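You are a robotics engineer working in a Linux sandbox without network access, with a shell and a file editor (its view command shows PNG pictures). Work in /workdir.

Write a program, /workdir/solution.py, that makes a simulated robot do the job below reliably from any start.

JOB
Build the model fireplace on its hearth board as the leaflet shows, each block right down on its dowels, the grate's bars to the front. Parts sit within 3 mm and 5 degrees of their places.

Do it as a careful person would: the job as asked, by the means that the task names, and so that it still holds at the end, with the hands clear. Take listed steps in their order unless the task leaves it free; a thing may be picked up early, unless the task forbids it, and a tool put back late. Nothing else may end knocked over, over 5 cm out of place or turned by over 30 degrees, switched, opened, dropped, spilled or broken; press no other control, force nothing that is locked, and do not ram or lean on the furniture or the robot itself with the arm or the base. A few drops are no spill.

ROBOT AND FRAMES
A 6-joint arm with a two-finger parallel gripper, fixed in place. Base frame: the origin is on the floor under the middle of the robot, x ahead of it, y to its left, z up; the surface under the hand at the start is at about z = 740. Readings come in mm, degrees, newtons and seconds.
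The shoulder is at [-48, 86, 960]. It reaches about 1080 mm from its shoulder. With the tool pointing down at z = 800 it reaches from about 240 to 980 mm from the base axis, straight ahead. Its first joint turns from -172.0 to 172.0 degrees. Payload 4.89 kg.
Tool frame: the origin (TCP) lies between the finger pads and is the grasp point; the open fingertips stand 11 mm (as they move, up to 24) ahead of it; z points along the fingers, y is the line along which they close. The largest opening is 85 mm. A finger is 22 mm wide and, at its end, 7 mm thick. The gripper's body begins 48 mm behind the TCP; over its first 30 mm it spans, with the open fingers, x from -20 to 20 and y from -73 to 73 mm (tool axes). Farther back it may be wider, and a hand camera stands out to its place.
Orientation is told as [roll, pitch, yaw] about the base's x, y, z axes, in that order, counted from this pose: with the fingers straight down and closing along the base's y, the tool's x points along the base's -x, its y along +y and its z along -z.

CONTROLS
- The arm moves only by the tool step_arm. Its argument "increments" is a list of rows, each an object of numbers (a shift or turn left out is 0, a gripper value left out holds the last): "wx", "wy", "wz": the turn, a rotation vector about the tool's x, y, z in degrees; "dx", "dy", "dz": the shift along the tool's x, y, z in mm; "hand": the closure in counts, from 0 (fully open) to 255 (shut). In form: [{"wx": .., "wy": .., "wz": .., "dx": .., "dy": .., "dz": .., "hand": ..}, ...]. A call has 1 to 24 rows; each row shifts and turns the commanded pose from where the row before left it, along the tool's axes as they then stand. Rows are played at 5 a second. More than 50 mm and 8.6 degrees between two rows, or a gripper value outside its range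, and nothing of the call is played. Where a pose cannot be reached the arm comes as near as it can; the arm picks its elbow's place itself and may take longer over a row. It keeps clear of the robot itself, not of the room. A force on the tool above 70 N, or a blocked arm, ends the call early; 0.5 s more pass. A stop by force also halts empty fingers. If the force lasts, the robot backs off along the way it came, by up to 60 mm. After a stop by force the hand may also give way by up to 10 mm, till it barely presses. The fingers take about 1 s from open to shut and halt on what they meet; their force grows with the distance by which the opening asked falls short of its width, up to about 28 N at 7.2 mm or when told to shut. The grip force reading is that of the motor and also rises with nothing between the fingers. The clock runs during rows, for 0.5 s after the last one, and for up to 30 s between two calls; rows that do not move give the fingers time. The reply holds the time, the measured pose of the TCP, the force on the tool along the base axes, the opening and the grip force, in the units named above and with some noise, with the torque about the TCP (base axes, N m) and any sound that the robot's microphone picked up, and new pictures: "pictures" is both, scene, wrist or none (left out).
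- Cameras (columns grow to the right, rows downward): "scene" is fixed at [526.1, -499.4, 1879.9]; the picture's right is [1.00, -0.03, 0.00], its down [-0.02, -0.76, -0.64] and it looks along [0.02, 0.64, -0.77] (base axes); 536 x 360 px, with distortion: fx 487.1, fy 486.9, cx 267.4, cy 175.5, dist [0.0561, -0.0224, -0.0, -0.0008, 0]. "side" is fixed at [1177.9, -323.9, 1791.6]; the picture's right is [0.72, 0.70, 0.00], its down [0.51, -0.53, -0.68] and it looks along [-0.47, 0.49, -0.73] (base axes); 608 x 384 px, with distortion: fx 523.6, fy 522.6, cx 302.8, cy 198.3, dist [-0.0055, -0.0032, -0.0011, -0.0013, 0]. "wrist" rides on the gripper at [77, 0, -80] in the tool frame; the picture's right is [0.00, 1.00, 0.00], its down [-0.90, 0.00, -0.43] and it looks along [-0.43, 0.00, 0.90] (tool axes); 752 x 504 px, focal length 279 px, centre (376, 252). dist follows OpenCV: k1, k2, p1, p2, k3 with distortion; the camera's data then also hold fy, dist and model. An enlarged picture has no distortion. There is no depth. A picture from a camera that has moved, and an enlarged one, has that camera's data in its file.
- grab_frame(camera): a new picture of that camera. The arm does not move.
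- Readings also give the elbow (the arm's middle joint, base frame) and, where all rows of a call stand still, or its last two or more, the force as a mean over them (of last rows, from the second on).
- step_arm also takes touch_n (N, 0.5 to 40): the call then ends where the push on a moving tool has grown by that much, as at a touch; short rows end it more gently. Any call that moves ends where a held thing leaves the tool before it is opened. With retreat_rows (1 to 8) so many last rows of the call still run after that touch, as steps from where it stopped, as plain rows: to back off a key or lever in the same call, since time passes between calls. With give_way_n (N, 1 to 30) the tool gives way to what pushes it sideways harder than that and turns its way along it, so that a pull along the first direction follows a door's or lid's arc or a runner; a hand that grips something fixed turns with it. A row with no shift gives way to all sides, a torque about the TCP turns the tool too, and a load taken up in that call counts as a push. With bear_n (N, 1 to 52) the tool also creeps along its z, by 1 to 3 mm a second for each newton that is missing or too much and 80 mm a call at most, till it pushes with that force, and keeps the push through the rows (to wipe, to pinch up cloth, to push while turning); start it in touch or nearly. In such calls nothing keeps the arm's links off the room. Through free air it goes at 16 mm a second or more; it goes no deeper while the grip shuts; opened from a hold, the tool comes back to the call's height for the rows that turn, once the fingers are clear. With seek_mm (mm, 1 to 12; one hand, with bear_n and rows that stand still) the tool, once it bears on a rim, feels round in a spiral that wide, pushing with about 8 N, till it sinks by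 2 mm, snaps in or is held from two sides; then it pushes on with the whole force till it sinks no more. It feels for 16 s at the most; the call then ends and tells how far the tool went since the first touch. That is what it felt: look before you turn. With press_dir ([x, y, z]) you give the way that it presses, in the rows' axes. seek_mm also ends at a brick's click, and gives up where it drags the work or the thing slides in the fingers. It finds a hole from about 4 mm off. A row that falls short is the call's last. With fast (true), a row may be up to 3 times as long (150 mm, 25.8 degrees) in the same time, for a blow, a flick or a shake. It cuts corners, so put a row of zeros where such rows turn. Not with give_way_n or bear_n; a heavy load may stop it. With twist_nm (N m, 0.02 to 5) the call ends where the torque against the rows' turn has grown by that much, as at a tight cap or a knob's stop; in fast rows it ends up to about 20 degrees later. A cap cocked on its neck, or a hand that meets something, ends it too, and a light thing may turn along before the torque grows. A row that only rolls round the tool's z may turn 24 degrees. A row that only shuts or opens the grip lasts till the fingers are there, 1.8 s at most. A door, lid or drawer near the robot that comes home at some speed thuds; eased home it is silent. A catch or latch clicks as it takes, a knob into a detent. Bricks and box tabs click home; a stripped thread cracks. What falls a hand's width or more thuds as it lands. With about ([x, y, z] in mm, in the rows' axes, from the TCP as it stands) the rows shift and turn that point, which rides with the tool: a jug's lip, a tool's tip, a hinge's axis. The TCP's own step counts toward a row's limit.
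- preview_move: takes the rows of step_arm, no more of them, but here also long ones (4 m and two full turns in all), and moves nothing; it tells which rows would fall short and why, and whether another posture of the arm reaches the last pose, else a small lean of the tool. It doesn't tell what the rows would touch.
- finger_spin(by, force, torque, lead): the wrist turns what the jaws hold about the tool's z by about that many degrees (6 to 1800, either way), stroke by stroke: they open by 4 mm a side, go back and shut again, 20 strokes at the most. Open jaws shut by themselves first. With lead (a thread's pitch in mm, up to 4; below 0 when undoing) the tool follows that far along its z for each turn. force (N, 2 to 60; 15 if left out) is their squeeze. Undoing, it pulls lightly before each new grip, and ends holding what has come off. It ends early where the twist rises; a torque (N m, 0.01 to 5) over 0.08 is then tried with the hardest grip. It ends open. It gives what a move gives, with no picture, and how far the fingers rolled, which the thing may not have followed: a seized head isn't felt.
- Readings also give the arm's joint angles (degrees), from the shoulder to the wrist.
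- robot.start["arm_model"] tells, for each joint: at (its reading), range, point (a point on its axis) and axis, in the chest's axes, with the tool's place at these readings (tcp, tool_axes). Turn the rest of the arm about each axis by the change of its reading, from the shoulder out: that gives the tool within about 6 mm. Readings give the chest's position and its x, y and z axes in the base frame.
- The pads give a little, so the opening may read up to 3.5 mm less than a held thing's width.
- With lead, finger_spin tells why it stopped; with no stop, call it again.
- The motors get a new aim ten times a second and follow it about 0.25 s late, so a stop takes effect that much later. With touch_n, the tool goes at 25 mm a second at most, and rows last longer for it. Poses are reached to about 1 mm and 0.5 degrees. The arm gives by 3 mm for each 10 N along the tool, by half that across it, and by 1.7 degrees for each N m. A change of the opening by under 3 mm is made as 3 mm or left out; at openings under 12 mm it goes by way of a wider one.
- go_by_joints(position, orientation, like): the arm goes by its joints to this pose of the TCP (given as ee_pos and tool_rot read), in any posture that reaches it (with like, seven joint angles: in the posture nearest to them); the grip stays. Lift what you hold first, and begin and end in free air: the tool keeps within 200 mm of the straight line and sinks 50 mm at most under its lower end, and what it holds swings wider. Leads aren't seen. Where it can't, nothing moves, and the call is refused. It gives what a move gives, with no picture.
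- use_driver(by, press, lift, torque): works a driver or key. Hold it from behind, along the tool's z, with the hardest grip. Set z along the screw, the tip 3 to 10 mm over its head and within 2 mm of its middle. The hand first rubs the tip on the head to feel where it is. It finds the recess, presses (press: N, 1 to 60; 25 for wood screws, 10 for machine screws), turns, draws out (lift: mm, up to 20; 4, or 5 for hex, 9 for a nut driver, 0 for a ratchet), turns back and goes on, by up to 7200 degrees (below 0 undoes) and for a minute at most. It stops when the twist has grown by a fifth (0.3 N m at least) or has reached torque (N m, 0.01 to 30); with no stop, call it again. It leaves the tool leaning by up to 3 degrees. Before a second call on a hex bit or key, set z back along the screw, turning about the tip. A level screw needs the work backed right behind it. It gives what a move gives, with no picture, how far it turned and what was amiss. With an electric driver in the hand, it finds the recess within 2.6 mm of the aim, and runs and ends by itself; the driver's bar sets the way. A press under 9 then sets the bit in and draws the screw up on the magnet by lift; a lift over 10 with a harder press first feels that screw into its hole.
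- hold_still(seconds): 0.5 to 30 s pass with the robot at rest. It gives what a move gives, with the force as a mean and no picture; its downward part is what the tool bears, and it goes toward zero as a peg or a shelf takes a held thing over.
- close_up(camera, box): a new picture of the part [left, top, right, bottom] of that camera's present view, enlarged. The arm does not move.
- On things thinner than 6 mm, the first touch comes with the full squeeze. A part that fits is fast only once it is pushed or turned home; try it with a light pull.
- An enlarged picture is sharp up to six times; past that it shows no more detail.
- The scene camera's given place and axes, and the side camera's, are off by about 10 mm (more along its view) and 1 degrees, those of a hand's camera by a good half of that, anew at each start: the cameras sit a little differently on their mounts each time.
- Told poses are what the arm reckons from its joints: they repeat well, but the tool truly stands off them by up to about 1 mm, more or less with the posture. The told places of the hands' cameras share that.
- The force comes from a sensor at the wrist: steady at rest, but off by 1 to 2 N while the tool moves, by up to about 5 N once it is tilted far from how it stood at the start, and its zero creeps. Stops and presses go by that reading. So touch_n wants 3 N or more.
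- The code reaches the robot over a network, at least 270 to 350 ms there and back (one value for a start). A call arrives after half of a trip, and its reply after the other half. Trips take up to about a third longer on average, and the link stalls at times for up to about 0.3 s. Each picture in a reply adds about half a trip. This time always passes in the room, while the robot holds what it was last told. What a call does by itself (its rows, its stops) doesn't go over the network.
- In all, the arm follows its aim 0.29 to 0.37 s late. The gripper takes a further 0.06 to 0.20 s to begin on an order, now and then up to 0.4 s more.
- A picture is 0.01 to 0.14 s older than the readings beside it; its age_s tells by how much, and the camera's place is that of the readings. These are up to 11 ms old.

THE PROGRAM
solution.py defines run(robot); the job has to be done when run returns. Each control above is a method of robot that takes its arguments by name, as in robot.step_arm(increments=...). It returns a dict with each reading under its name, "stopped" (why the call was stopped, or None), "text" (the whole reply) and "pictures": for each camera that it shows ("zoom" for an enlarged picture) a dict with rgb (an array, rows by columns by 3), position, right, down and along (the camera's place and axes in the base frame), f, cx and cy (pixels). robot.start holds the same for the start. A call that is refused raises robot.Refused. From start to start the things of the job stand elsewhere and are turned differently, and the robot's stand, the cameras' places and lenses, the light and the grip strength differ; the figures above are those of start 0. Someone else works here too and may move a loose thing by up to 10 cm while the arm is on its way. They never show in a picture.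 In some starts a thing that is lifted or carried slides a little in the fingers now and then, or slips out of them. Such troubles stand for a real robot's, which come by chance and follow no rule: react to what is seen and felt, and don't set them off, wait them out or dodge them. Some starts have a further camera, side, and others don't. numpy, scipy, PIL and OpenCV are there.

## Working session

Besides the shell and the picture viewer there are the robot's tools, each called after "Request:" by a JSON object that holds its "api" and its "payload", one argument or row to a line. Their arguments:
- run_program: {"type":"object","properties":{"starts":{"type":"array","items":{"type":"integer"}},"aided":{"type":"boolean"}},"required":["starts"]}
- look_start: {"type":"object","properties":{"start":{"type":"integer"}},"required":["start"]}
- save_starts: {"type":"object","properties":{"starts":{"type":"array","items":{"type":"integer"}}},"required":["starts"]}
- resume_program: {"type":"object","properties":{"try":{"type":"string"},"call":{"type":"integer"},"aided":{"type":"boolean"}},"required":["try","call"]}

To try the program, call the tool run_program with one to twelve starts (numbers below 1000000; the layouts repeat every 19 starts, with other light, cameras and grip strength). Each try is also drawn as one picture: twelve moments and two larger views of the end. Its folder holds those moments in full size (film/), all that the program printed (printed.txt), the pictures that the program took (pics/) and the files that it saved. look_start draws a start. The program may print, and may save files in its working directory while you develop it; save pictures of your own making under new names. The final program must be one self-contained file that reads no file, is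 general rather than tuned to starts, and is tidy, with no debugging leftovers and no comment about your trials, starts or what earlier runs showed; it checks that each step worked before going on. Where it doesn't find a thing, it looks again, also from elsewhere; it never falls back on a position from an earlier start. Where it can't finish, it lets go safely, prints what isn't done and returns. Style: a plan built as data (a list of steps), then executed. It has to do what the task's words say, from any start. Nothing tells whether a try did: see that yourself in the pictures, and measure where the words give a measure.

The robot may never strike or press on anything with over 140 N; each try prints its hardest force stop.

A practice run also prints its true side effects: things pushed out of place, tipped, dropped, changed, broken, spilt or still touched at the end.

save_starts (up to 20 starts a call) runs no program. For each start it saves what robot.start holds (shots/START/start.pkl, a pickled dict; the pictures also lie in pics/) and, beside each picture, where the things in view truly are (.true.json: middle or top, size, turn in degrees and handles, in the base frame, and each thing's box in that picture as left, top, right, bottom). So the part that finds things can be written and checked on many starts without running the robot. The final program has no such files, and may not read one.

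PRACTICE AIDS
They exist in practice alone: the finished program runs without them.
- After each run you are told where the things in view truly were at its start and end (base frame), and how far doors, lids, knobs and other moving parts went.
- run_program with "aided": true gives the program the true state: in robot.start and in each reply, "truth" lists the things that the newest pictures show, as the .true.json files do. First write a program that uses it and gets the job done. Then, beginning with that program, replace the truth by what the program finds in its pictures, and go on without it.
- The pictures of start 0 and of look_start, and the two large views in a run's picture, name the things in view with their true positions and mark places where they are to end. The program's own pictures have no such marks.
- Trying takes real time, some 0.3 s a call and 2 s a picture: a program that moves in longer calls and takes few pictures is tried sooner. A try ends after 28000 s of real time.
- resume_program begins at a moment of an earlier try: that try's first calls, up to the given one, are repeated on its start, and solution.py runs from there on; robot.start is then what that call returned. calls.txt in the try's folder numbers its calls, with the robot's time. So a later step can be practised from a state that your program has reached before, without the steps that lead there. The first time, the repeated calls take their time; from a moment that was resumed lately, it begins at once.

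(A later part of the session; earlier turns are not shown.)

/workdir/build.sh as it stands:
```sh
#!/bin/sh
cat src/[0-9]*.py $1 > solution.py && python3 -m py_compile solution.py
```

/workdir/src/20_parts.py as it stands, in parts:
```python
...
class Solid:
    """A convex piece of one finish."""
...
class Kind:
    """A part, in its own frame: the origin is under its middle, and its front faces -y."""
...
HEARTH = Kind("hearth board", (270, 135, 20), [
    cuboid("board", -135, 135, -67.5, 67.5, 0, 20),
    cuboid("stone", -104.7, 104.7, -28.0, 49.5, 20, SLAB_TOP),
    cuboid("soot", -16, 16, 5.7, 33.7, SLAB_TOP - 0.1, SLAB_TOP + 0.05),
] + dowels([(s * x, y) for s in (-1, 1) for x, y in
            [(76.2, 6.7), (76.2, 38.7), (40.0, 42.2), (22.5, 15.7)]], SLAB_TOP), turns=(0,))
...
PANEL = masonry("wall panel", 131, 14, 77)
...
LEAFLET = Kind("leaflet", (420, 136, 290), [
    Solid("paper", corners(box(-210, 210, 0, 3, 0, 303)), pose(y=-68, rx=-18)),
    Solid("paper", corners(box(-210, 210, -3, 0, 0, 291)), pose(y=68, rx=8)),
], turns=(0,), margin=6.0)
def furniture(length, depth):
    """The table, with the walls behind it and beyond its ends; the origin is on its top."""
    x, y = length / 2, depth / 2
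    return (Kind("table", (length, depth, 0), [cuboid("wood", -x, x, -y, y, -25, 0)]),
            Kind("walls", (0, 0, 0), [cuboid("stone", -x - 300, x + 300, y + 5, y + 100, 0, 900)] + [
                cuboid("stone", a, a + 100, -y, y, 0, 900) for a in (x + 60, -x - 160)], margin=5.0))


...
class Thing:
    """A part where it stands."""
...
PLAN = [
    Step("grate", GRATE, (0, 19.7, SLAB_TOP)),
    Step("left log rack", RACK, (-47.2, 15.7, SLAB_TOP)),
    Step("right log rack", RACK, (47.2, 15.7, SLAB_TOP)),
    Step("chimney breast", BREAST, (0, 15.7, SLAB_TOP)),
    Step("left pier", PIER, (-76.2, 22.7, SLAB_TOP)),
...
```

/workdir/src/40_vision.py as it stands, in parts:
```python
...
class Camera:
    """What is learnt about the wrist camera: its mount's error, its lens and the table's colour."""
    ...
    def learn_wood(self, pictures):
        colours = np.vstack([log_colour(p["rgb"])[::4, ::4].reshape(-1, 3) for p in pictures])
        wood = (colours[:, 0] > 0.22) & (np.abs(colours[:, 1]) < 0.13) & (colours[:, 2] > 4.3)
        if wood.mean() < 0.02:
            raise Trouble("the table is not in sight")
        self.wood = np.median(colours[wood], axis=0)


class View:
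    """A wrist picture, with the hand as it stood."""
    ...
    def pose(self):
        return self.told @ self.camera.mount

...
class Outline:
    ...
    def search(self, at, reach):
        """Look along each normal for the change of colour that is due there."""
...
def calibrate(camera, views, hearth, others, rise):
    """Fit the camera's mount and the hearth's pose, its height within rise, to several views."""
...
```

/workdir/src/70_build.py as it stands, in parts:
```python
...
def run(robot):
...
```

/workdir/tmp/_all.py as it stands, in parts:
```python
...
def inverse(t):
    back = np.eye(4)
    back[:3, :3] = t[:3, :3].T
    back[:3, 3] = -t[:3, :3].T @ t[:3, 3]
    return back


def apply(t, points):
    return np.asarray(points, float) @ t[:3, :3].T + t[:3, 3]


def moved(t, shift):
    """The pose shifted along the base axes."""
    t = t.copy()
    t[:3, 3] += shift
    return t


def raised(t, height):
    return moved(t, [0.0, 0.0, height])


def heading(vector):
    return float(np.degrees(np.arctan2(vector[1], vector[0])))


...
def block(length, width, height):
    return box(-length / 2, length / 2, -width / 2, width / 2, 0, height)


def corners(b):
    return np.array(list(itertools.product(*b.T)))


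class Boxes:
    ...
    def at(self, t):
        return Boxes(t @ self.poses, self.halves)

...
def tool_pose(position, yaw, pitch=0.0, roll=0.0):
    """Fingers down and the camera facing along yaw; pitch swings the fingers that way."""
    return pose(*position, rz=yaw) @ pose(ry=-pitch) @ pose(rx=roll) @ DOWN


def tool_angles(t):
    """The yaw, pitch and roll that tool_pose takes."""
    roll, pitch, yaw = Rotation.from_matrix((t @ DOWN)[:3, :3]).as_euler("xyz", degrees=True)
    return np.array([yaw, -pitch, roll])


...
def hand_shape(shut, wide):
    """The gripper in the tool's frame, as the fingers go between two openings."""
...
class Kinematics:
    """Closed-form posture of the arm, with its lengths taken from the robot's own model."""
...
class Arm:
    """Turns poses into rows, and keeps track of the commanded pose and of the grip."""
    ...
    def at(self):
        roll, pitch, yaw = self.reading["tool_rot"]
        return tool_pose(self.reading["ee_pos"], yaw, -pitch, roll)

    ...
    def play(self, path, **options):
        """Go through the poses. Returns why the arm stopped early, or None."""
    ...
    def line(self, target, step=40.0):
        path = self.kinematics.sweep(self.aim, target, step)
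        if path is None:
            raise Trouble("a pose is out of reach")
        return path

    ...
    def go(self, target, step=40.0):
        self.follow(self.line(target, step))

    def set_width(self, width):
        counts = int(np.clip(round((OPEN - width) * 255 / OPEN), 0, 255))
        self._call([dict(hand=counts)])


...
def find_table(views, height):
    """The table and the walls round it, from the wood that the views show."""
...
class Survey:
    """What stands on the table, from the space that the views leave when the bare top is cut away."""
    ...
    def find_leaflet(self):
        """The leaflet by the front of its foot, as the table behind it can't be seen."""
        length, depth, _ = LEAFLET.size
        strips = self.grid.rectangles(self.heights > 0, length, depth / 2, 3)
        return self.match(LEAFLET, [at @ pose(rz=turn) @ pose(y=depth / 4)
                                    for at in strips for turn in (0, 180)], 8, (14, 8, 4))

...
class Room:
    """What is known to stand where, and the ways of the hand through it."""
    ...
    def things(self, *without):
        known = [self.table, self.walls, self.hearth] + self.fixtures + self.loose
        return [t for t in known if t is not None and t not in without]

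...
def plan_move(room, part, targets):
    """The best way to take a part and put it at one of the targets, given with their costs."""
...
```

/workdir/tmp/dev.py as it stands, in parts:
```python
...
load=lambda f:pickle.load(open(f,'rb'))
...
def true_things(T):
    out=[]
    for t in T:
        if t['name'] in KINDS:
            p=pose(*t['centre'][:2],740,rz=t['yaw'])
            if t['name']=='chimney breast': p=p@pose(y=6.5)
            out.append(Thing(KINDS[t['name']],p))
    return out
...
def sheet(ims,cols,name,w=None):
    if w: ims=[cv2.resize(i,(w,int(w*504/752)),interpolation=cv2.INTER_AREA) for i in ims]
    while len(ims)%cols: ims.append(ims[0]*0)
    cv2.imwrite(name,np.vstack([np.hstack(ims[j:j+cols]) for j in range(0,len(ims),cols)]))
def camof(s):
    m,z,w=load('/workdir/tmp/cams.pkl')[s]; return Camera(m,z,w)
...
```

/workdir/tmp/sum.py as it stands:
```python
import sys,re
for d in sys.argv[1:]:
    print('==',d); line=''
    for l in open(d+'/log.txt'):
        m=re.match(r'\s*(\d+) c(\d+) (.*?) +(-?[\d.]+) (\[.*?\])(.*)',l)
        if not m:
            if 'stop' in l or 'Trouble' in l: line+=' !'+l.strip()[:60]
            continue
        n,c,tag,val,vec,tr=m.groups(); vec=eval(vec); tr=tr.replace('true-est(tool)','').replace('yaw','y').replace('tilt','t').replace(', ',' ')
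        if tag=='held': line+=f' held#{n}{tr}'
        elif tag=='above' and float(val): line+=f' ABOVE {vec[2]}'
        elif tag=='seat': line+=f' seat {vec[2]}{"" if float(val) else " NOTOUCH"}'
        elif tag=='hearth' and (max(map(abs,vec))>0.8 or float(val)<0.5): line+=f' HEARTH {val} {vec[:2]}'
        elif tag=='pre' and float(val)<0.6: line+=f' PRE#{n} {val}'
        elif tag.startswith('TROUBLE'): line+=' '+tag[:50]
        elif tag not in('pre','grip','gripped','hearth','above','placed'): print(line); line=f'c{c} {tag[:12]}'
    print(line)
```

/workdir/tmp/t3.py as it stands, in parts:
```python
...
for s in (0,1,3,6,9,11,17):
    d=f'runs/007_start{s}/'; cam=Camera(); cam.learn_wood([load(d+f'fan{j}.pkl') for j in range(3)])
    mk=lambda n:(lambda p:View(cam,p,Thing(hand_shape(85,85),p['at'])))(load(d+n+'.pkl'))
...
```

```bash
cd /workdir && sed -n '/c174/,/c217/p' runs/010_start2/log.txt | cut -c1-170; sed -n '/c186/,/c236/p' runs/010_start6/log.txt | cut -c1-170; python3 - <<'E'
exec(open('/workdir/tmp/dev.py').read())
for s,ns in [(2,['n07*','n08[0-1]*']),(6,['n06[5-9]*','n07[0-4]*'])]:
    last={}
    for f in sorted(glob.glob(f'runs/010_start{s}/n*.pkl')):
        for t in load(f)['truth']:
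            if t['name'] in('log rack','brick pier','door lever'): continue
            k=(t['centre'],t['yaw'],t['tilt'])
            if t['name'] in last and last[t['name']]!=k and any(w in t['name'] for w in['wide','lintel','pot','slim']) and 'held' not in f and 'hearth' not in f: print(s,f[-16:],t['name'],k)
            last[t['name']]=k
E
```

```text
 72 c174 placed     0.87 [-0.2, 0.5, 2.6, 0.0, 0.0, 0.0] true-est(tool) [-0.0, -0.1, -0.0] yaw -0 tilt 1
 73 c174 wide block 1.00 [-90.0, -0.0, 0.0, 0.0, 0.0, 49.3, 50.0, 50.0] 
 74 c177 pre        0.94 [-0.0, -0.4, 0.0, 0.0, 0.0, -0.1] true-est(tool) [-0.5, -0.5, -0.4] yaw 0 tilt 0
 75 c180 grip       -0.10 [-1.3, 0.7, -1.7, -0.4, 0.1, 0.2] 
 76 c181 gripped    0.00 [] true-est(tool) [-0.3, 0.0, -0.3] yaw 0 tilt 0
    stop c183: stopped in row 12: the held thing left the tool; the commanded pose is now the measured one
 77 c183 TROUBLE stopped in row 12: the held thing left the tool; the commanded pose is now the measured one 0.00 [] 
 78 c199 wide block 1.00 [-90.0, -0.0, 0.0, 0.0, 0.0, 49.3, 50.0, 50.0] 
 79 c203 pre        0.95 [-0.0, -0.3, 0.0, 0.0, 0.0, 0.2] true-est(tool) [-0.5, 0.6, -0.4] yaw -0 tilt 0
 80 c206 grip       -0.10 [-0.8, 0.6, -1.7, 0.1, 0.2, 0.0] 
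 81 c207 gripped    0.00 [] true-est(tool) [-0.5, 0.1, -0.3] yaw -0 tilt 0
 82 c211 hearth     0.52 [-0.5, -0.4, 0.0, 0.0, 0.0, -0.1] true-est(tool) [1.1, 1.0, 45.4] yaw -0 tilt 0
 83 c212 held       0.90 [0.2, 0.2, 6.3, -0.0, -1.2, 0.0] true-est(tool) [0.0, 0.5, 5.9] yaw -0 tilt 1
 84 c214 above      1.00 [0.1, 0.2, -6.0, 0.1, 0.1, -0.1] 
 85 c214 seat       1.00 [0.1, 0.2, -16.0, 0.1, 0.1, -0.1, -0.4, 0.5, 0.3] 
 86 c217 placed     0.26 [-0.5, 5.5, 9.9, 0.0, 0.0, -3.0] true-est(tool) [-16.4, -0.5, 2.5] yaw 3 tilt 15
 64 c186 placed     0.00 [0.0, 0.0, 0.0, 0.0, 0.0, 0.0] true-est(tool) [4.1, -2.4, -32.7] yaw 1 tilt 39
 65 c186 lintel     1.48 [0.0, -0.0, 0.0, 0.0, 0.0, 23.3, 30.0, 30.0] 
 66 c189 pre        0.83 [0.5, 0.0, 0.0, 0.0, 0.0, 0.0] true-est(tool) [-0.1, 0.5, -0.2] yaw 0 tilt 0
 67 c192 grip       -0.70 [1.1, 0.6, -1.9, 0.2, -0.1, 0.1] 
 68 c193 gripped    0.00 [] true-est(tool) [-0.0, -0.1, 0.1] yaw 0 tilt 0
    stop c195: stopped in row 23: the held thing left the tool; the commanded pose is now the measured one
 69 c195 TROUBLE stopped in row 23: the held thing left the tool; the commanded pose is now the measured one 0.00 [] 
 70 c219 lintel     1.48 [0.0, -0.0, 0.0, 0.0, 0.0, 23.3, 30.0, 30.0] 
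 71 c222 pre        0.88 [0.2, -0.1, 0.0, 0.0, 0.0, -0.1] true-est(tool) [0.1, -0.2, -0.2] yaw -0 tilt 0
 72 c225 grip       -0.70 [0.2, -0.6, -0.5, 0.1, 0.1, -0.1] 
 73 c226 gripped    0.00 [] true-est(tool) [-0.5, -0.4, 0.0] yaw -0 tilt 0
 74 c229 hearth     0.88 [-0.2, 0.4, 0.0, 0.0, 0.0, 0.1] true-est(tool) [-0.4, -0.6, 38.3] yaw 0 tilt 0
 75 c230 held       0.90 [0.0, 0.2, 2.6, 0.0, 0.2, 0.0] true-est(tool) [-0.1, 0.2, 2.4] yaw -0 tilt 0
 76 c232 above      0.00 [-0.3, -0.1, 0.2, 0.1, -0.1, -0.2] 
 77 c233 seat       1.00 [-0.3, 0.0, -3.6, 0.1, -0.2, -0.2, 0.2, -0.1, 0.4] 
 78 c236 placed     0.96 [0.0, -0.1, 0.9, 0.0, 0.0, 0.1] true-est(tool) [-0.4, 0.1, -0.3] yaw 0 tilt 0
2 /n072_placed.pkl brick lintel ([605.0, 256.0, 867.0], 136.0, 1)
2 n076_gripped.pkl wide chimney block ([363.0, 491.0, 771.0], 125.0, 0)
2 rt2/n079_pre.pkl wide chimney block ([396.0, 428.0, 771.0], 99.0, 0)
2 /n086_placed.pkl wide chimney block ([596.0, 248.0, 907.0], -44.0, 15)
2 rt2/n088_pre.pkl slim chimney block ([780.0, -73.0, 772.0], 15.0, 0)
2 /n098_placed.pkl wide chimney block ([440.0, 125.0, 764.0], -71.0, 90)
2 /n098_placed.pkl slim chimney block ([145.0, -779.0, 16.0], 102.0, 90)
2 /n107_placed.pkl brick lintel ([605.0, 257.0, 867.0], 136.0, 1)
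2 n111_gripped.pkl chimney pot ([752.0, -111.0, 752.0], 114.0, 0)
2 /n116_placed.pkl chimney pot ([651.0, 210.0, 879.0], 79.0, 91)
6 rt6/n071_pre.pkl brick lintel ([496.0, 90.0, 751.0], 158.0, 0)
6 rt6/n071_pre.pkl chimney pot ([520.0, 14.0, 748.0], -16.0, 90)
6 n073_gripped.pkl brick lintel ([496.0, 89.0, 751.0], 158.0, 0)
6 /n078_placed.pkl brick lintel ([536.0, 319.0, 866.0], 137.0, 0)
6 n082_gripped.pkl wide chimney block ([305.0, 464.0, 771.0], 67.0, 0)
6 /n087_placed.pkl wide chimney block ([536.0, 320.0, 906.0], -43.0, 0)
6 /n096_placed.pkl wide chimney block ([536.0, 320.0, 904.0], -43.0, 1)
6 /n096_placed.pkl slim chimney block ([537.0, 319.0, 964.0], 137.0, 0)
6 /n105_placed.pkl wide chimney block ([536.0, 320.0, 903.0], -43.0, 0)
6 /n105_placed.pkl slim chimney block ([536.0, 319.0, 961.0], 137.0, 0)
```

```bash
cd /workdir && cat > tmp/v2.py <<'E'
exec(open('/workdir/tmp/dev.py').read())
ims=[np.ascontiguousarray(load(f)['picture']['rgb'][...,::-1]) for f in sys.argv[1:]]
sheet(ims,4,'/workdir/tmp/o.png',400)
E
python3 tmp/v2.py runs/010_start2/n08[13]_*.pkl runs/010_start0/n01[35]_*.pkl runs/010_start5/n02[24]_*.pkl runs/010_start2/n0{58,60}_*.pkl runs/010_start6/n07[35]_*.pkl runs/010_start4/n{094,096,103,105,085,087}_*.pkl
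```

```text
(no output)
```

View /workdir/tmp/o.png

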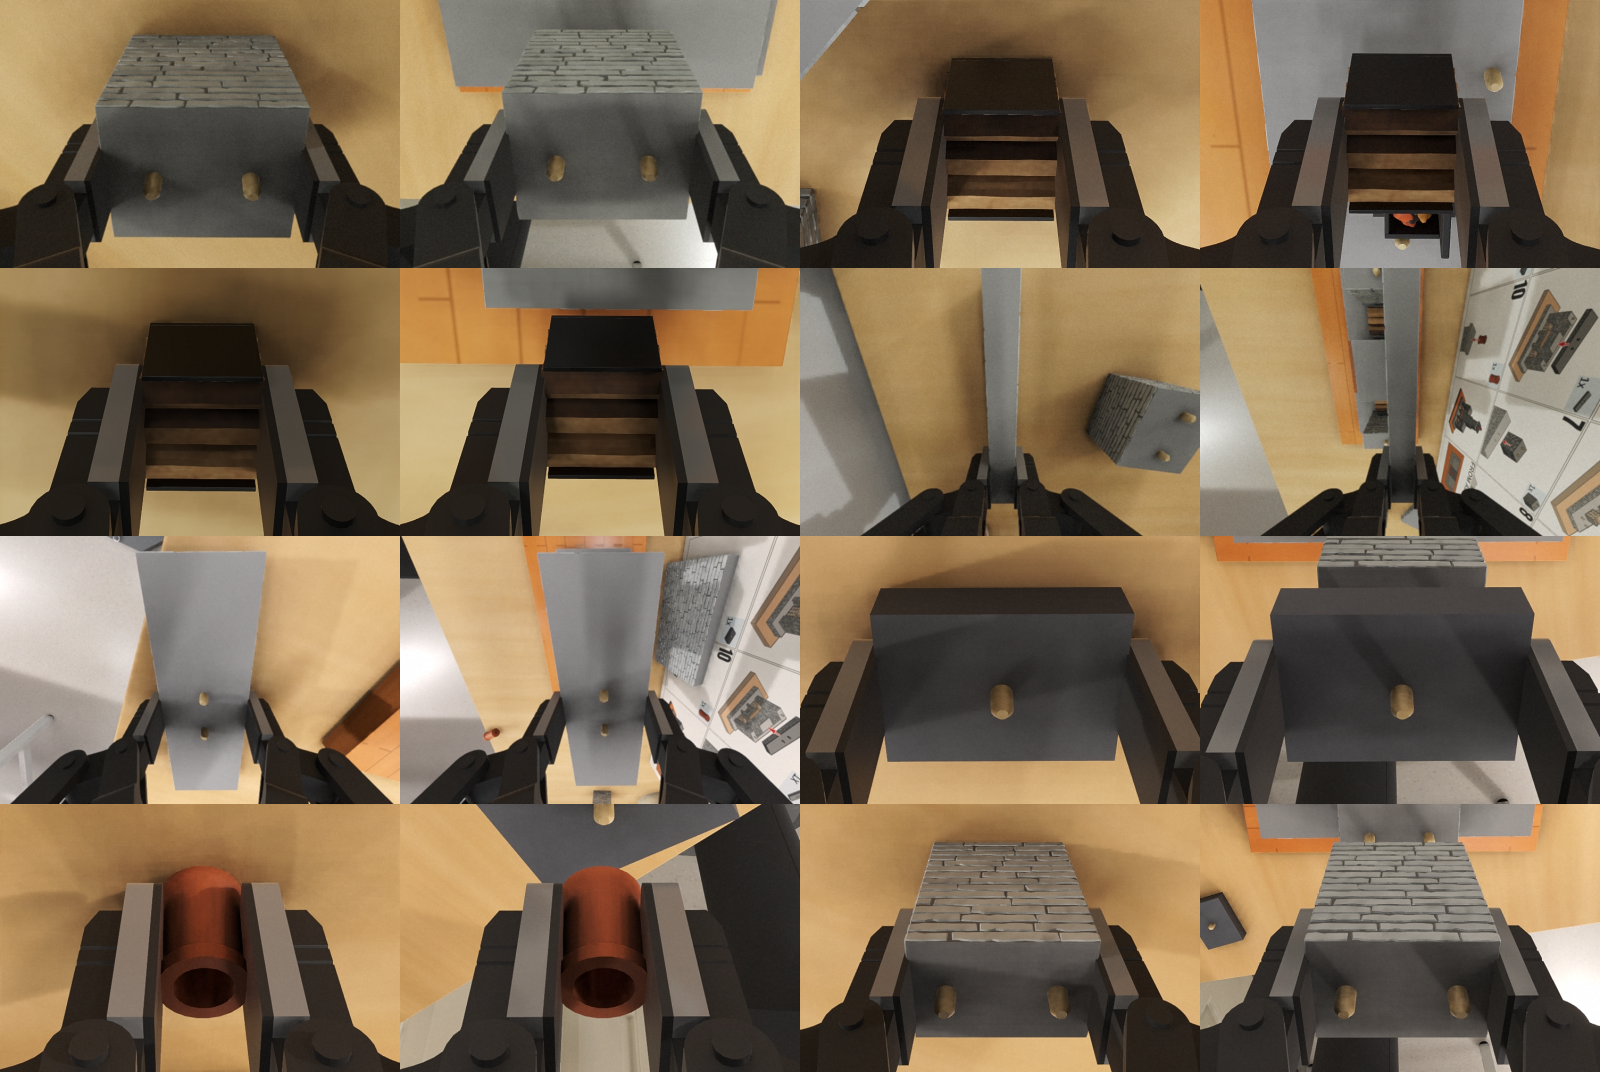

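```bash
cd /workdir
cat tmp/lay.py | head -30; python3 - <<'E'
exec(open('/workdir/tmp/dev.py').read())
for s in (0,2,4,5,6,10):
    d=load(sorted(glob.glob(f'runs/010_start{s}/n*pre.pkl'))[0])
    for n,p,size in d['things']:
        if n in('table','leaflet'): print(s,n,p[:3,3],round(heading(p[:,0]),1),size)
    print([ (t['name'],t['centre'],t['size']) for t in d['truth'] if t['name'] in('hearth board','masking tape','glue bottle')])
E
```

```text
import json,pickle,glob,numpy as np,cv2
def things(i):
    T={}
    for f in glob.glob(f'shots/{i}/pics/*.true.json'):
        for t in json.load(open(f))['things']:
            if 'size' in t: T[(t['name'],tuple(t['centre']))]=t
    return list(T.values())
if __name__=='__main__':
    ims=[]
    for i in range(19):
        s=pickle.load(open(f'shots/{i}/start.pkl','rb'))
        T=things(i)
        im=np.full((330,400,3),255,np.uint8)
        P=lambda x,y:(int(x*0.3+10),int(270-y*0.3))
        cv2.circle(im,P(0,0),5,(0,0,0),-1); cv2.circle(im,P(60,0),int(920*.3),(200,200,200),1)
        for t in T:
            c=t['centre'];a=np.radians(t['yaw']);R=np.array([[np.cos(a),-np.sin(a)],[np.sin(a),np.cos(a)]])
            pts=[P(*(np.array(c[:2])+R@np.array([u*t['size'][0]/2,v*t['size'][1]/2]))) for u,v in[(-1,-1),(1,-1),(1,1),(-1,1)]]
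            cv2.polylines(im,[np.array(pts)],True,(0,0,200) if t['name'] in('leaflet','hearth board') else (0,100,0),1)
        cv2.putText(im,str(i),(5,20),0,0.7,(0,0,0),2)
        cv2.drawMarker(im,P(*s['ee_pos'][:2]),(255,0,0))
        ims.append(im)
        far=max((np.hypot(t['centre'][0]-60,t['centre'][1]),t['name']) for t in T)
        print(i,len(T),s['chest position'],list(s['pictures']),s['ee_pos'],s['tool_rot'],[ (t['name'][:4],t['centre'][:2],t['yaw']) for t in T if t['name'] in('leaflet','hearth board')],far[1],round(far[0]), s['pictures']['wrist']['f'],s['pictures']['wrist']['rgb'].shape, set(t['name'] for t in T if t['tilt']), set(t['foot_top_z'][0] for t in T))
    ims.append(np.zeros_like(im))
    cv2.imwrite('tmp/lay.png',np.vstack([np.hstack(ims[j:j+5]) for j in range(0,20,5)]))
0 table [576.   406.   739.83] -45.0 (1200.4244384765625, 470.6903991699219, 0)
0 leaflet [682.81 544.35 739.83] -46.5 (420, 136, 290)
[('hearth board', [591.0, 389.0, 762.0], [270.0, 135.0, 44.0]), ('glue bottle', [325.0, 891.0, 827.0], [66.0, 42.0, 175.0])]
2 table [611.   229.   739.39] -45.0 (1200.424560546875, 473.5188903808594, 0)
2 leaflet [738.23 357.27 739.39] -47.4 (420, 136, 290)
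[('hearth board', [590.0, 239.0, 762.0], [270.0, 135.0, 44.0]), ('glue bottle', [360.0, 714.0, 827.0], [66.0, 42.0, 175.0])]
4 table [575.56 335.57 740.59] -44.8 (1198.2034912109375, 472.6129455566406, 0)
4 leaflet [712.89 453.75 740.59] -42.9 (420, 136, 290)
[('hearth board', [564.0, 302.0, 762.0], [270.0, 135.0, 44.0]), ('glue bottle', [325.0, 820.0, 827.0], [66.0, 42.0, 175.0])]
5 table [572.   260.   739.87] -45.0 (1203.2530517578125, 484.83258056640625, 0)
5 leaflet [683.19 405.59 739.87] -43.7 (420, 136, 290)
[('hearth board', [552.0, 299.0, 762.0], [270.0, 135.0, 44.0]), ('glue bottle', [325.0, 750.0, 827.0], [66.0, 42.0, 175.0])]
6 table [506.  336.  739.8] -45.0 (1200.424560546875, 470.69049072265625, 0)
6 leaflet [707.09 377.33 739.8 ] -43.1 (420, 136, 290)
[('hearth board', [520.0, 302.0, 762.0], [270.0, 135.0, 44.0])]
10 table [575.   333.   739.46] -45.0 (1200.4246826171875, 473.5188903808594, 0)
10 leaflet [687.58 472.81 739.46] -45.2 (420, 136, 290)
[('hearth board', [552.0, 299.0, 762.0], [270.0, 135.0, 44.0]), ('glue bottle', [325.0, 820.0, 827.0], [66.0, 42.0, 175.0])]
```

```bash
cd /workdir && cat > tmp/rooms.py <<'E'
exec(open('/workdir/tmp/dev.py').read())
sys.path.insert(0,'/workdir/tmp'); from lay import things as lay_things
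def true_room(s):
    T=lay_things(s); st=load(f'/workdir/shots/{s}/start.pkl'); room=Room(Kinematics(st))
    ref=[(t,{'glue bottle':(-520,165),'masking tape':(509,156)}[t['name']]) for t in T if t['name'] in('glue bottle','masking tape')]
    t,loc=ref[0]; at=pose(*t['centre'][:2],740,rz=-45)@pose(-loc[0],-loc[1])
    room.table,room.walls=[Thing(k,at) for k in furniture(1200,472)]
    th=true_things(T); room.hearth=[t for t in th if t.kind is HEARTH][0]
    room.fixtures=[t for t in th if t.kind is LEAFLET]+[Thing(Kind('clutter',(0,0,0),[Solid('stone',corners(block(70,70,200)),at@pose(-520,165)),Solid('stone',corners(block(112,112,30)),at@pose(509,156))],margin=2.0),np.eye(4))]
    room.loose=[t for t in th if t.kind not in(HEARTH,LEAFLET)]
    return room
def draw_room(room,paths=(),k=0.6):
    im=np.full((int(600*k),int(1300*k),3),255,np.uint8); back=inverse(room.table.pose)
    P=lambda p:((apply(back,p)[...,:2]*[1,-1]+[650,270])*k).astype(np.int32)
    for t in room.things(room.walls):
        for s in t.kind.solids: cv2.polylines(im,[cv2.convexHull(P(apply(t.pose,s.points)))],True,(0,110,0) if t in room.loose else (120,120,120),1,cv2.LINE_AA)
    a=np.radians(np.arange(-40,100,2)); cv2.polylines(im,[P(np.c_[60+920*np.cos(a),920*np.sin(a),a*0])],False,(200,200,255),1)
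    for pts,col in paths: cv2.polylines(im,[P(pts)],False,col,1,cv2.LINE_AA)
    return im
def add_part(room,step,place):
    solids=room.hearth.kind.solids+[Solid(s.finish,s.points,place) for s in step.kind.solids]
    room.hearth=Thing(Kind(HEARTH.name,HEARTH.size,solids),room.hearth.pose)
E
cat > tmp/t4.py <<'E'
exec(open('/workdir/tmp/rooms.py').read())
for s in map(int,sys.argv[1:]):
    room=true_room(s); out=[]; t0=time.time()
    for step in PLAN:
        place=room.hearth.pose@pose(*step.place); targets=[(0,place@pose(rz=t)) for t in step.kind.turns]
        parts=[p for p in room.loose if p.kind is step.kind]
        if not parts: out.append(step.name+':MISSING'); continue
        opts=[(plan_move(room,p,targets),p) for p in parts]; good=[o for o in opts if o[0]]
        if good:
            m,p=min(good,key=lambda o:o[0].grasp.cost); a=tool_angles(m.grasp.tool)
            if m.grasp.cost>1.7 and not(step.kind is PANEL and m.grasp.cost<3): out.append(f'{step.name}:{m.grasp.cost:.1f} tilt{a[1]:.0f} x{np.hypot(*apply(m.grasp.tool,[0,0,24])[:2]):.0f}')
        else: p=parts[0]; out.append(step.name+':NONE')
        room.loose.remove(p); add_part(room,step,pose(*step.place))
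    print(s,round(time.time()-t0),out,flush=True)
E
(python3 tmp/t4.py 0 1 2 3 4 5 6 7 8 > tmp/a.txt & python3 tmp/t4.py 9 10 11 12 13 14 15 16 17 18 > tmp/b.txt; wait); cat tmp/a.txt tmp/b.txt
```

```text
Traceback (most recent call last):
  File "/workdir/tmp/t4.py", line 3, in <module>
    room=true_room(s); out=[]; t0=time.time()
  File "<string>", line 6, in true_room
IndexError: list index out of range
Traceback (most recent call last):
  File "/workdir/tmp/t4.py", line 3, in <module>
    room=true_room(s); out=[]; t0=time.time()
  File "<string>", line 6, in true_room
IndexError: list index out of range
```

```bash
cd /workdir && python3 - <<'E'
import sys; sys.path.insert(0,'tmp')
from lay import things
import numpy as np,pickle
for s in range(19):
    T=things(s); st=pickle.load(open(f'shots/{s}/start.pkl','rb'))
    print(s,len(T),[(t['name'][:4],t['centre'][:2]) for t in T if t['name'] in('glue bottle','masking tape','leaflet')],np.round(st['pictures']['scene']['position'][:2]))
E
```

```text
0 14 [('leaf', [682.0, 543.0])] [ 526. -499.]
1 13 [] [ 887. -781.]
2 15 [('leaf', [737.0, 357.0]), ('glue', [360.0, 714.0])] [ 786. -873.]
3 13 [] [ 548. -854.]
4 14 [('leaf', [713.0, 452.0])] [1102. -140.]
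5 14 [('leaf', [682.0, 403.0])] [ 725. -361.]
6 13 [] [ 921. -879.]
7 13 [] [ 970. -475.]
8 14 [('leaf', [770.0, 388.0])] [ 620. -593.]
9 14 [('leaf', [687.0, 503.0])] [ 608. -394.]
10 13 [] [ 880. -448.]
11 13 [] [1038. -518.]
12 13 [] [ 786. -474.]
13 13 [] [ 742. -282.]
14 13 [] [ 854. -336.]
15 13 [] [ 593. -579.]
16 13 [] [ 684. -418.]
17 14 [('leaf', [734.0, 565.0])] [ 752. -406.]
18 14 [('leaf', [830.0, 475.0])] [ 923. -462.]
```

```bash
cd /workdir && cat tmp/t2.py | head -30; python3 - <<'E'
import pickle
for s in (1,3,7,9,11,17):
    T=pickle.load(open(f'/workdir/runs/007_start{s}/truth.pkl','rb'))
    print(s,len(T),[(t['name'][:4],t['centre'][:2],t['yaw']) for t in T if t['name'] in('glue bottle','masking tape','leaflet')])
E
```

```text
exec(open('tmp/dev.py').read())
cams=load('tmp/cams.pkl'); maps=[]
for s in map(int,sys.argv[1:]):
    t0=time.time()
    d=f'runs/007_start{s}/'; cam=Camera(zoom=.996); cam.learn_wood([load(d+f'fan{j}.pkl') for j in range(3)])
    mk=lambda n:(lambda p:View(cam,p,Thing(hand_shape(85,85),p['at'])))(load(d+n+'.pkl'))
    F=[mk(f'fan{j}') for j in range(3)]; S=[mk(f'sur{j}') for j in range(7)]; T=true_things(load(d+'truth.pkl'))
    table,walls=find_table(F,740); h=find_hearth(F,table)
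    print('==',s,'table',numbers(table.pose)[[0,1,5]],np.array(table.kind.size),'hearth',numbers(inverse(T[0].pose)@h.pose)[[0,1,5]],round(time.time()-t0,1))
    tries=[]
    for turn in (0,180):
        c=copy.copy(cam)
        for v in F+S: v.camera=c
        tries.append((*calibrate(c,F+S,Thing(HEARTH,h.pose@pose(rz=turn)),[table],1e-3),c))
    print([round(t[1],2) for t in tries]); h,q,cam=max(tries,key=lambda t:t[1])
    for v in F+S: v.camera=cam
    if s in cams: print('cal',round(q,2),numbers(inverse(cams[s][0])@cam.mount),numbers(inverse(T[0].pose)@h.pose))
    if s in cams: cam.mount,cam.zoom=cams[s][:2]
    table,walls=find_table(S,h.pose[2,3]); print(numbers(table.pose)[[0,1,5]],np.array(table.kind.size),round(time.time()-t0,1))
    sv=Survey(F+S,[table,walls,h]); out=[]
    for kind in [LEAFLET,PANEL,BREAST,PIER,PIER,WIDE,SLIM,LINTEL,COPING,RACK,RACK,GRATE,POT]:
        t=sv.find(kind) if kind is not LEAFLET else sv.find_leaflet()
        if t is None: out.append(kind.name+' MISSING'); continue
        e=[numbers(inverse(u.pose)@t.pose) for u in T if u.kind is kind]
        e=min(e,key=lambda v:np.hypot(*v[:2])) if e else np.zeros(6)
        a=0 if kind is POT else (e[5]+90)%180-90 if len(kind.turns)==2 else e[5]
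        out.append(f'{kind.name.split()[-1]} {t.sure:.2f} {np.hypot(*e[:2]):.1f} {a:.0f}')
    print(' | '.join(out),round(time.time()-t0,1))
    im=cv2.applyColorMap(np.minimum(sv.heights*2,255).astype('u1'),cv2.COLORMAP_TURBO); im=cv2.resize(im,None,fx=1.6,fy=1.6,interpolation=cv2.INTER_NEAREST)
    for t in sv.known[2:]+sv.clutter():
1 13 []
3 13 []
7 13 []
9 14 [('leaf', [687.0, 503.0], -43.0)]
11 13 []
17 14 [('leaf', [734.0, 565.0], -45.0)]
```

```bash
cd /workdir && cat > tmp/t5.py <<'E'
exec(open('tmp/dev.py').read())
import os
R={}
for s in (1,3,7,9,11,17):
    d=f'runs/007_start{s}/'; cam=camof(s)
    mk=lambda n:(lambda p:View(cam,p,Thing(hand_shape(85,85),p['at'])))(load(d+n+'.pkl'))
    V=[mk(f'fan{j}') for j in range(3)]+[mk(f'sur{j}') for j in range(7)]; T=true_things(load(d+'truth.pkl'))
    table,walls=find_table(V[3:],740); l=Survey(V,[table,walls,T[0]]).find_leaflet()
    R[s]=(table.pose,l.pose); print(s,table.pose[:2,3],table.kind.size,l.pose[:2,3])
for s in (0,2,4,5,6,10):
    d=load(sorted(glob.glob(f'runs/010_start{s}/n*pre.pkl'))[0]); P={n:p for n,p,_ in d['things']}; R[s]=(P['table'],P['leaflet'])
pickle.dump(R,open('tmp/tables.pkl','wb'))
E
python3 tmp/t5.py; python3 - <<'E'
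s=open('/workdir/tmp/rooms.py').read()
a=s.index("    ref=["); b=s.index("    room.table,room.walls")
s=s[:a]+"    at,lf=load('/workdir/tmp/tables.pkl')[s]; at=moved(at,[0,0,740-at[2,3]]); lf=moved(lf,[0,0,740-lf[2,3]])\n"+s[b:]
s=s.replace("[t for t in th if t.kind is LEAFLET]+","[Thing(LEAFLET,lf)]+")
open('/workdir/tmp/rooms.py','w').write(s)
E
(python3 tmp/t4.py 0 1 2 3 4 5 > tmp/a.txt & python3 tmp/t4.py 6 7 9 10 11 17 > tmp/b.txt; wait); cat tmp/a.txt tmp/b.txt
python3 - <<'E'
exec(open('/workdir/tmp/rooms.py').read())
ims=[]
for s in (0,1,3,5,7,10,11,9):
    im=draw_room(true_room(s),k=0.55); cv2.putText(im,str(s),(5,25),0,0.8,(0,0,0),2); ims.append(im)
sheet(ims,2,'/workdir/tmp/o.png')
E
```

```text
1 [644.36 192.68] (1204.9388427734375, 475.12677001953125, 0) [785.76 315.52]
3 [753. 371.] (1200.4246826171875, 473.5188903808594, 0) [856.61 468.1 ]Traceback (most recent call last):
  File "/workdir/tmp/t5.py", line 5, in <module>
    d=f'runs/007_start{s}/'; cam=camof(s)
                                 ~~~~~^^^
  File "<string>", line 28, in camof
KeyError: 7
Traceback (most recent call last):
  File "/workdir/tmp/t4.py", line 3, in <module>
    room=true_room(s); out=[]; t0=time.time()
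  File "<string>", line 5, in true_room
  File "<string>", line 5, in <lambda>
FileNotFoundError: [Errno 2] No such file or directory: '/workdir/tmp/tables.pkl'
Traceback (most recent call last):
  File "/workdir/tmp/t4.py", line 3, in <module>
    room=true_room(s); out=[]; t0=time.time()
  File "<string>", line 5, in true_room
  File "<string>", line 5, in <lambda>
FileNotFoundError: [Errno 2] No such file or directory: '/workdir/tmp/tables.pkl'
Traceback (most recent call last):
  File "<stdin>", line 4, in <module>
  File "<string>", line 5, in true_room
  File "<string>", line 5, in <lambda>
FileNotFoundError: [Errno 2] No such file or directory: '/workdir/tmp/tables.pkl'
```

View /workdir/tmp/o.png

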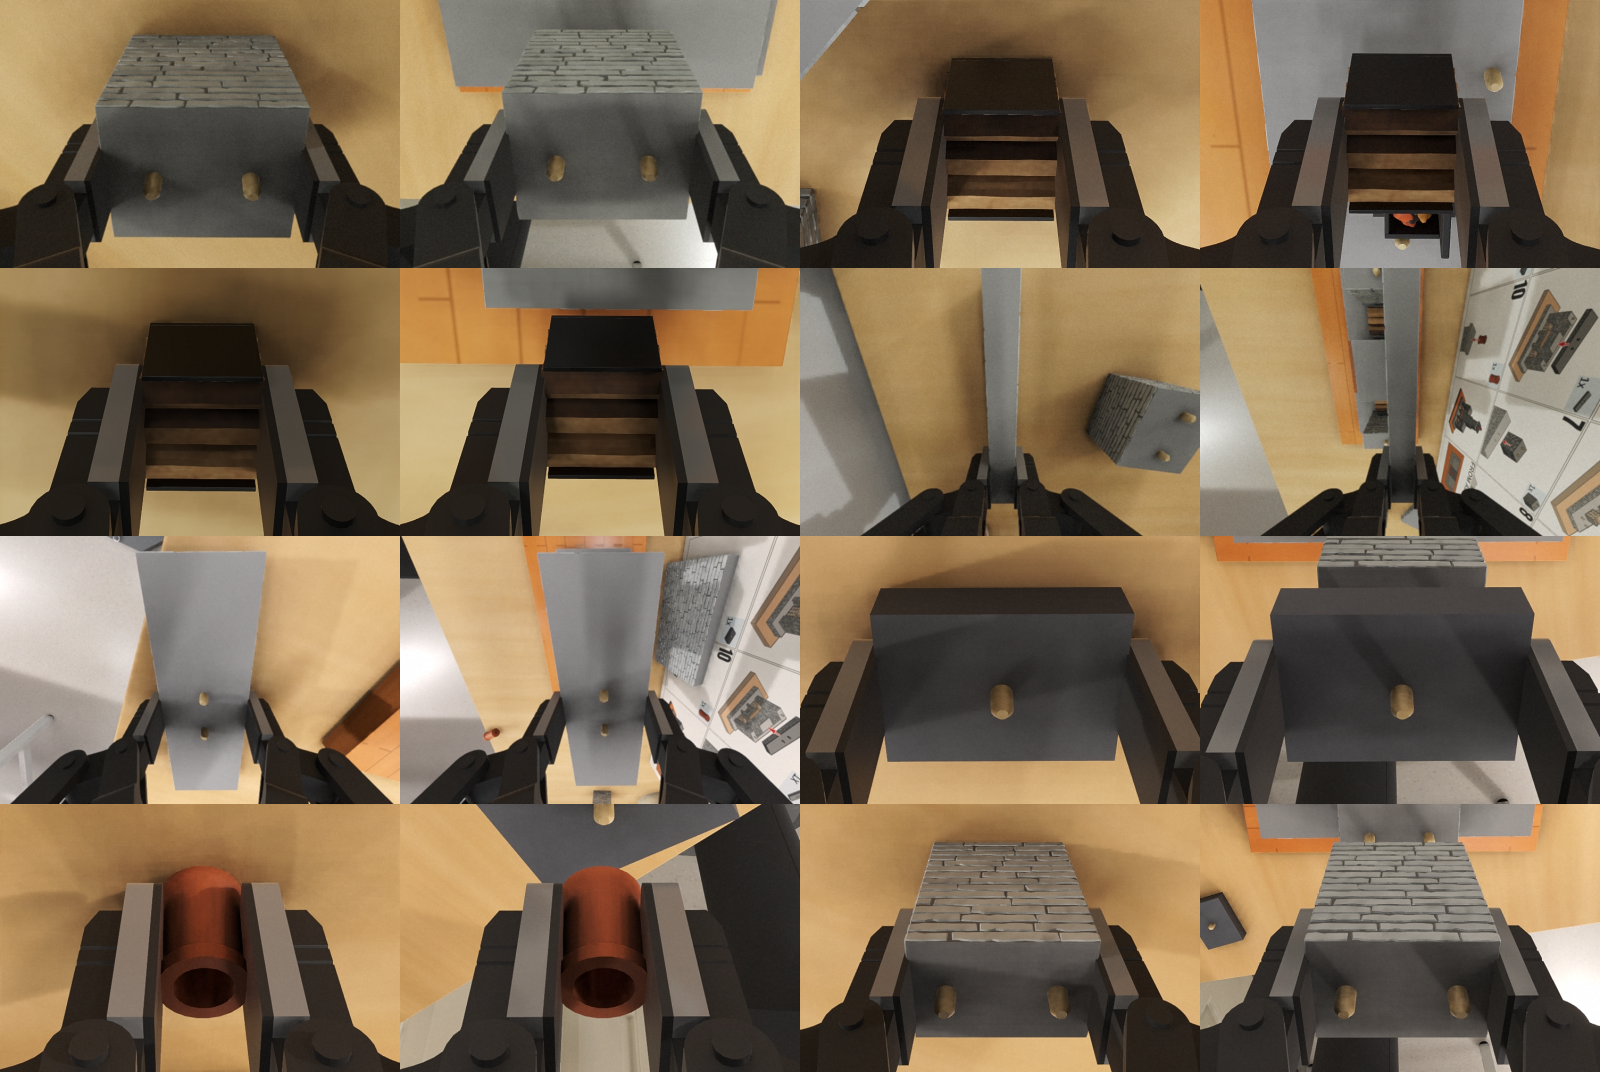

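```bash
cd /workdir && python3 - <<'E'
s=open('tmp/t5.py').read()
s=s.replace("cam=camof(s)","cam=Camera(); cam.learn_wood([load(d+f'fan{j}.pkl') for j in range(3)])")
s=s.replace("    table,walls=find_table(V[3:],740);","    calibrate(cam,V,Thing(HEARTH,T[0].pose),[find_table(V[:3],740)[0]],1e-3)\n    table,walls=find_table(V[3:],740);")
open('tmp/t5.py','w').write(s)
E
python3 tmp/t5.py && (python3 tmp/t4.py 0 1 2 3 4 5 > tmp/a.txt & python3 tmp/t4.py 6 7 9 10 11 17 > tmp/b.txt; wait); cat tmp/a.txt tmp/b.txt
python3 - <<'E'
exec(open('/workdir/tmp/rooms.py').read())
ims=[]
for s in (0,1,3,5,7,10,11,9):
    im=draw_room(true_room(s),k=0.55); cv2.putText(im,str(s),(5,25),0,0.8,(0,0,0),2); ims.append(im)
sheet(ims,2,'/workdir/tmp/o.png')
E
```

```text
1 [641.77 190.24] (1206.1485595703125, 471.72589111328125, 0) [785.17 315.57]
3 [753. 371.] (1200.4246826171875, 473.5188903808594, 0) [856.4  467.45]
7 [752. 370.] (1200.424560546875, 470.6904296875, 0) [879.41 496.92]
9 [577. 405.] (1203.2530517578125, 470.6904296875, 0) [688.73 502.59]
11 [680. 228.] (1203.2530517578125, 473.5188903808594, 0) [801.83 351.84]
17 [612. 442.] (1200.424560546875, 470.69049072265625, 0) [735.5  565.53]
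0 3 []
1 2 ['wall panel:NONE']
2 3 []
3 2 ['lintel:NONE', 'pot:2.8 tilt-20 x0']
4 2 ['lintel:2.4 tilt-0 x24', 'pot:2.0 tilt10 x0']
5 3 ['lintel:NONE']
6 3 []
7 2 ['lintel:4.1 tilt32 x10', 'pot:5.3 tilt-45 x0']
9 2 ['wall panel:NONE']
10 3 ['lintel:NONE']
11 2 ['lintel:2.5 tilt-10 x7', 'pot:2.0 tilt10 x0']
17 3 []
```

View /workdir/tmp/o.png

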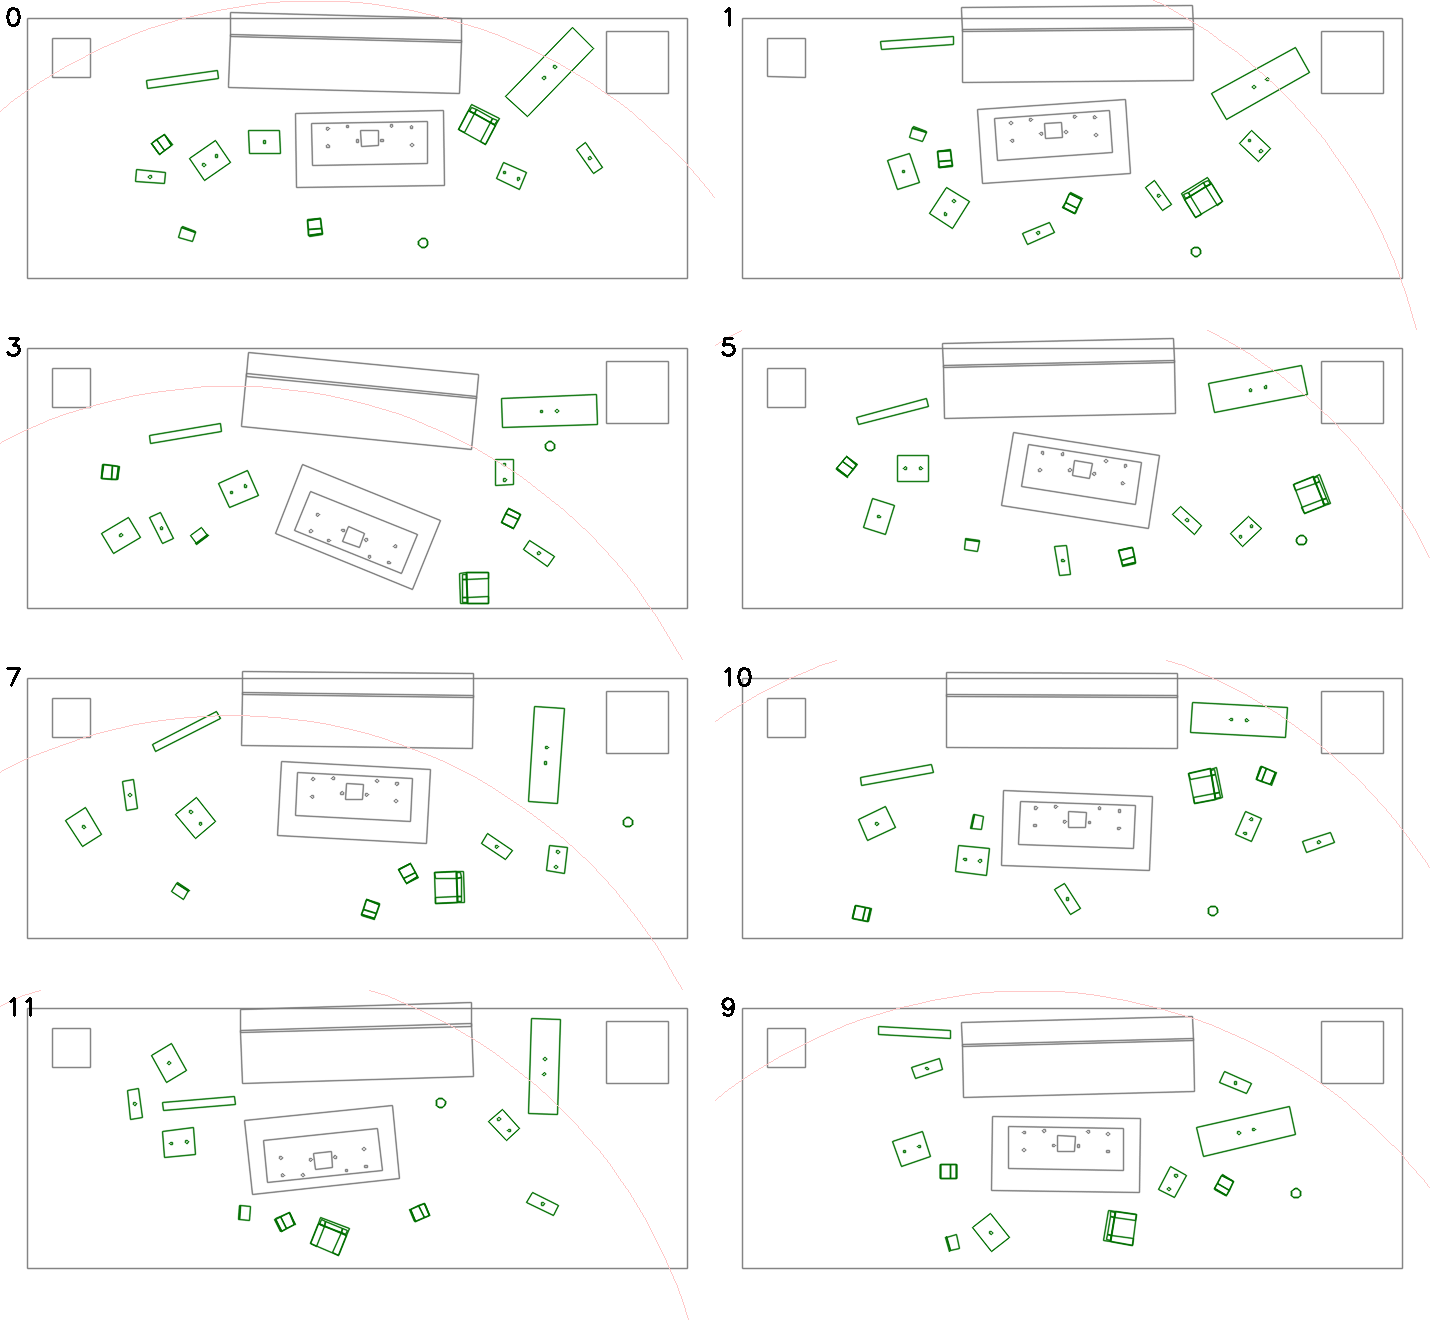

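```bash
cd /workdir && cat > tmp/exp_wall.py <<'E'

def run(robot):
    arm=Arm(robot); T=pose(577,405,740,rz=-45)
    def P(x,y,z,yaw,pitch=0): return T@tool_pose((x,y,z),yaw,pitch)
    def loc(): return np.round(apply(inverse(T),arm.at[:3,3]),1)
    arm.go(raised(arm.aim,1100-arm.aim[2,3]))
    arm.set_width(0)
    arm.go(P(-370,100,330,90)); arm.go(P(-370,150,300,90,50))
    print('tip',arm.play(arm.line(P(-370,310,300,90,50),6),touch_n=4),loc(),arm.reading['force'])
    arm.go(P(-370,150,300,90,50)); arm.go(P(-370,100,330,90)); arm.go(P(-370,100,330,180))
    for w in (24,63):
        arm.set_width(w); arm.go(P(-370,150,300,180))
        print(w,arm.play(arm.line(P(-370,260,300,180),5),touch_n=4),loc(),arm.reading['force'],arm.reading['torque'])
        robot.close_up(camera='scene',box=[60,0,300,160])
    arm.go(P(-370,100,330,180))
E
./build.sh tmp/exp_wall.py
```

```text
(no output)
```

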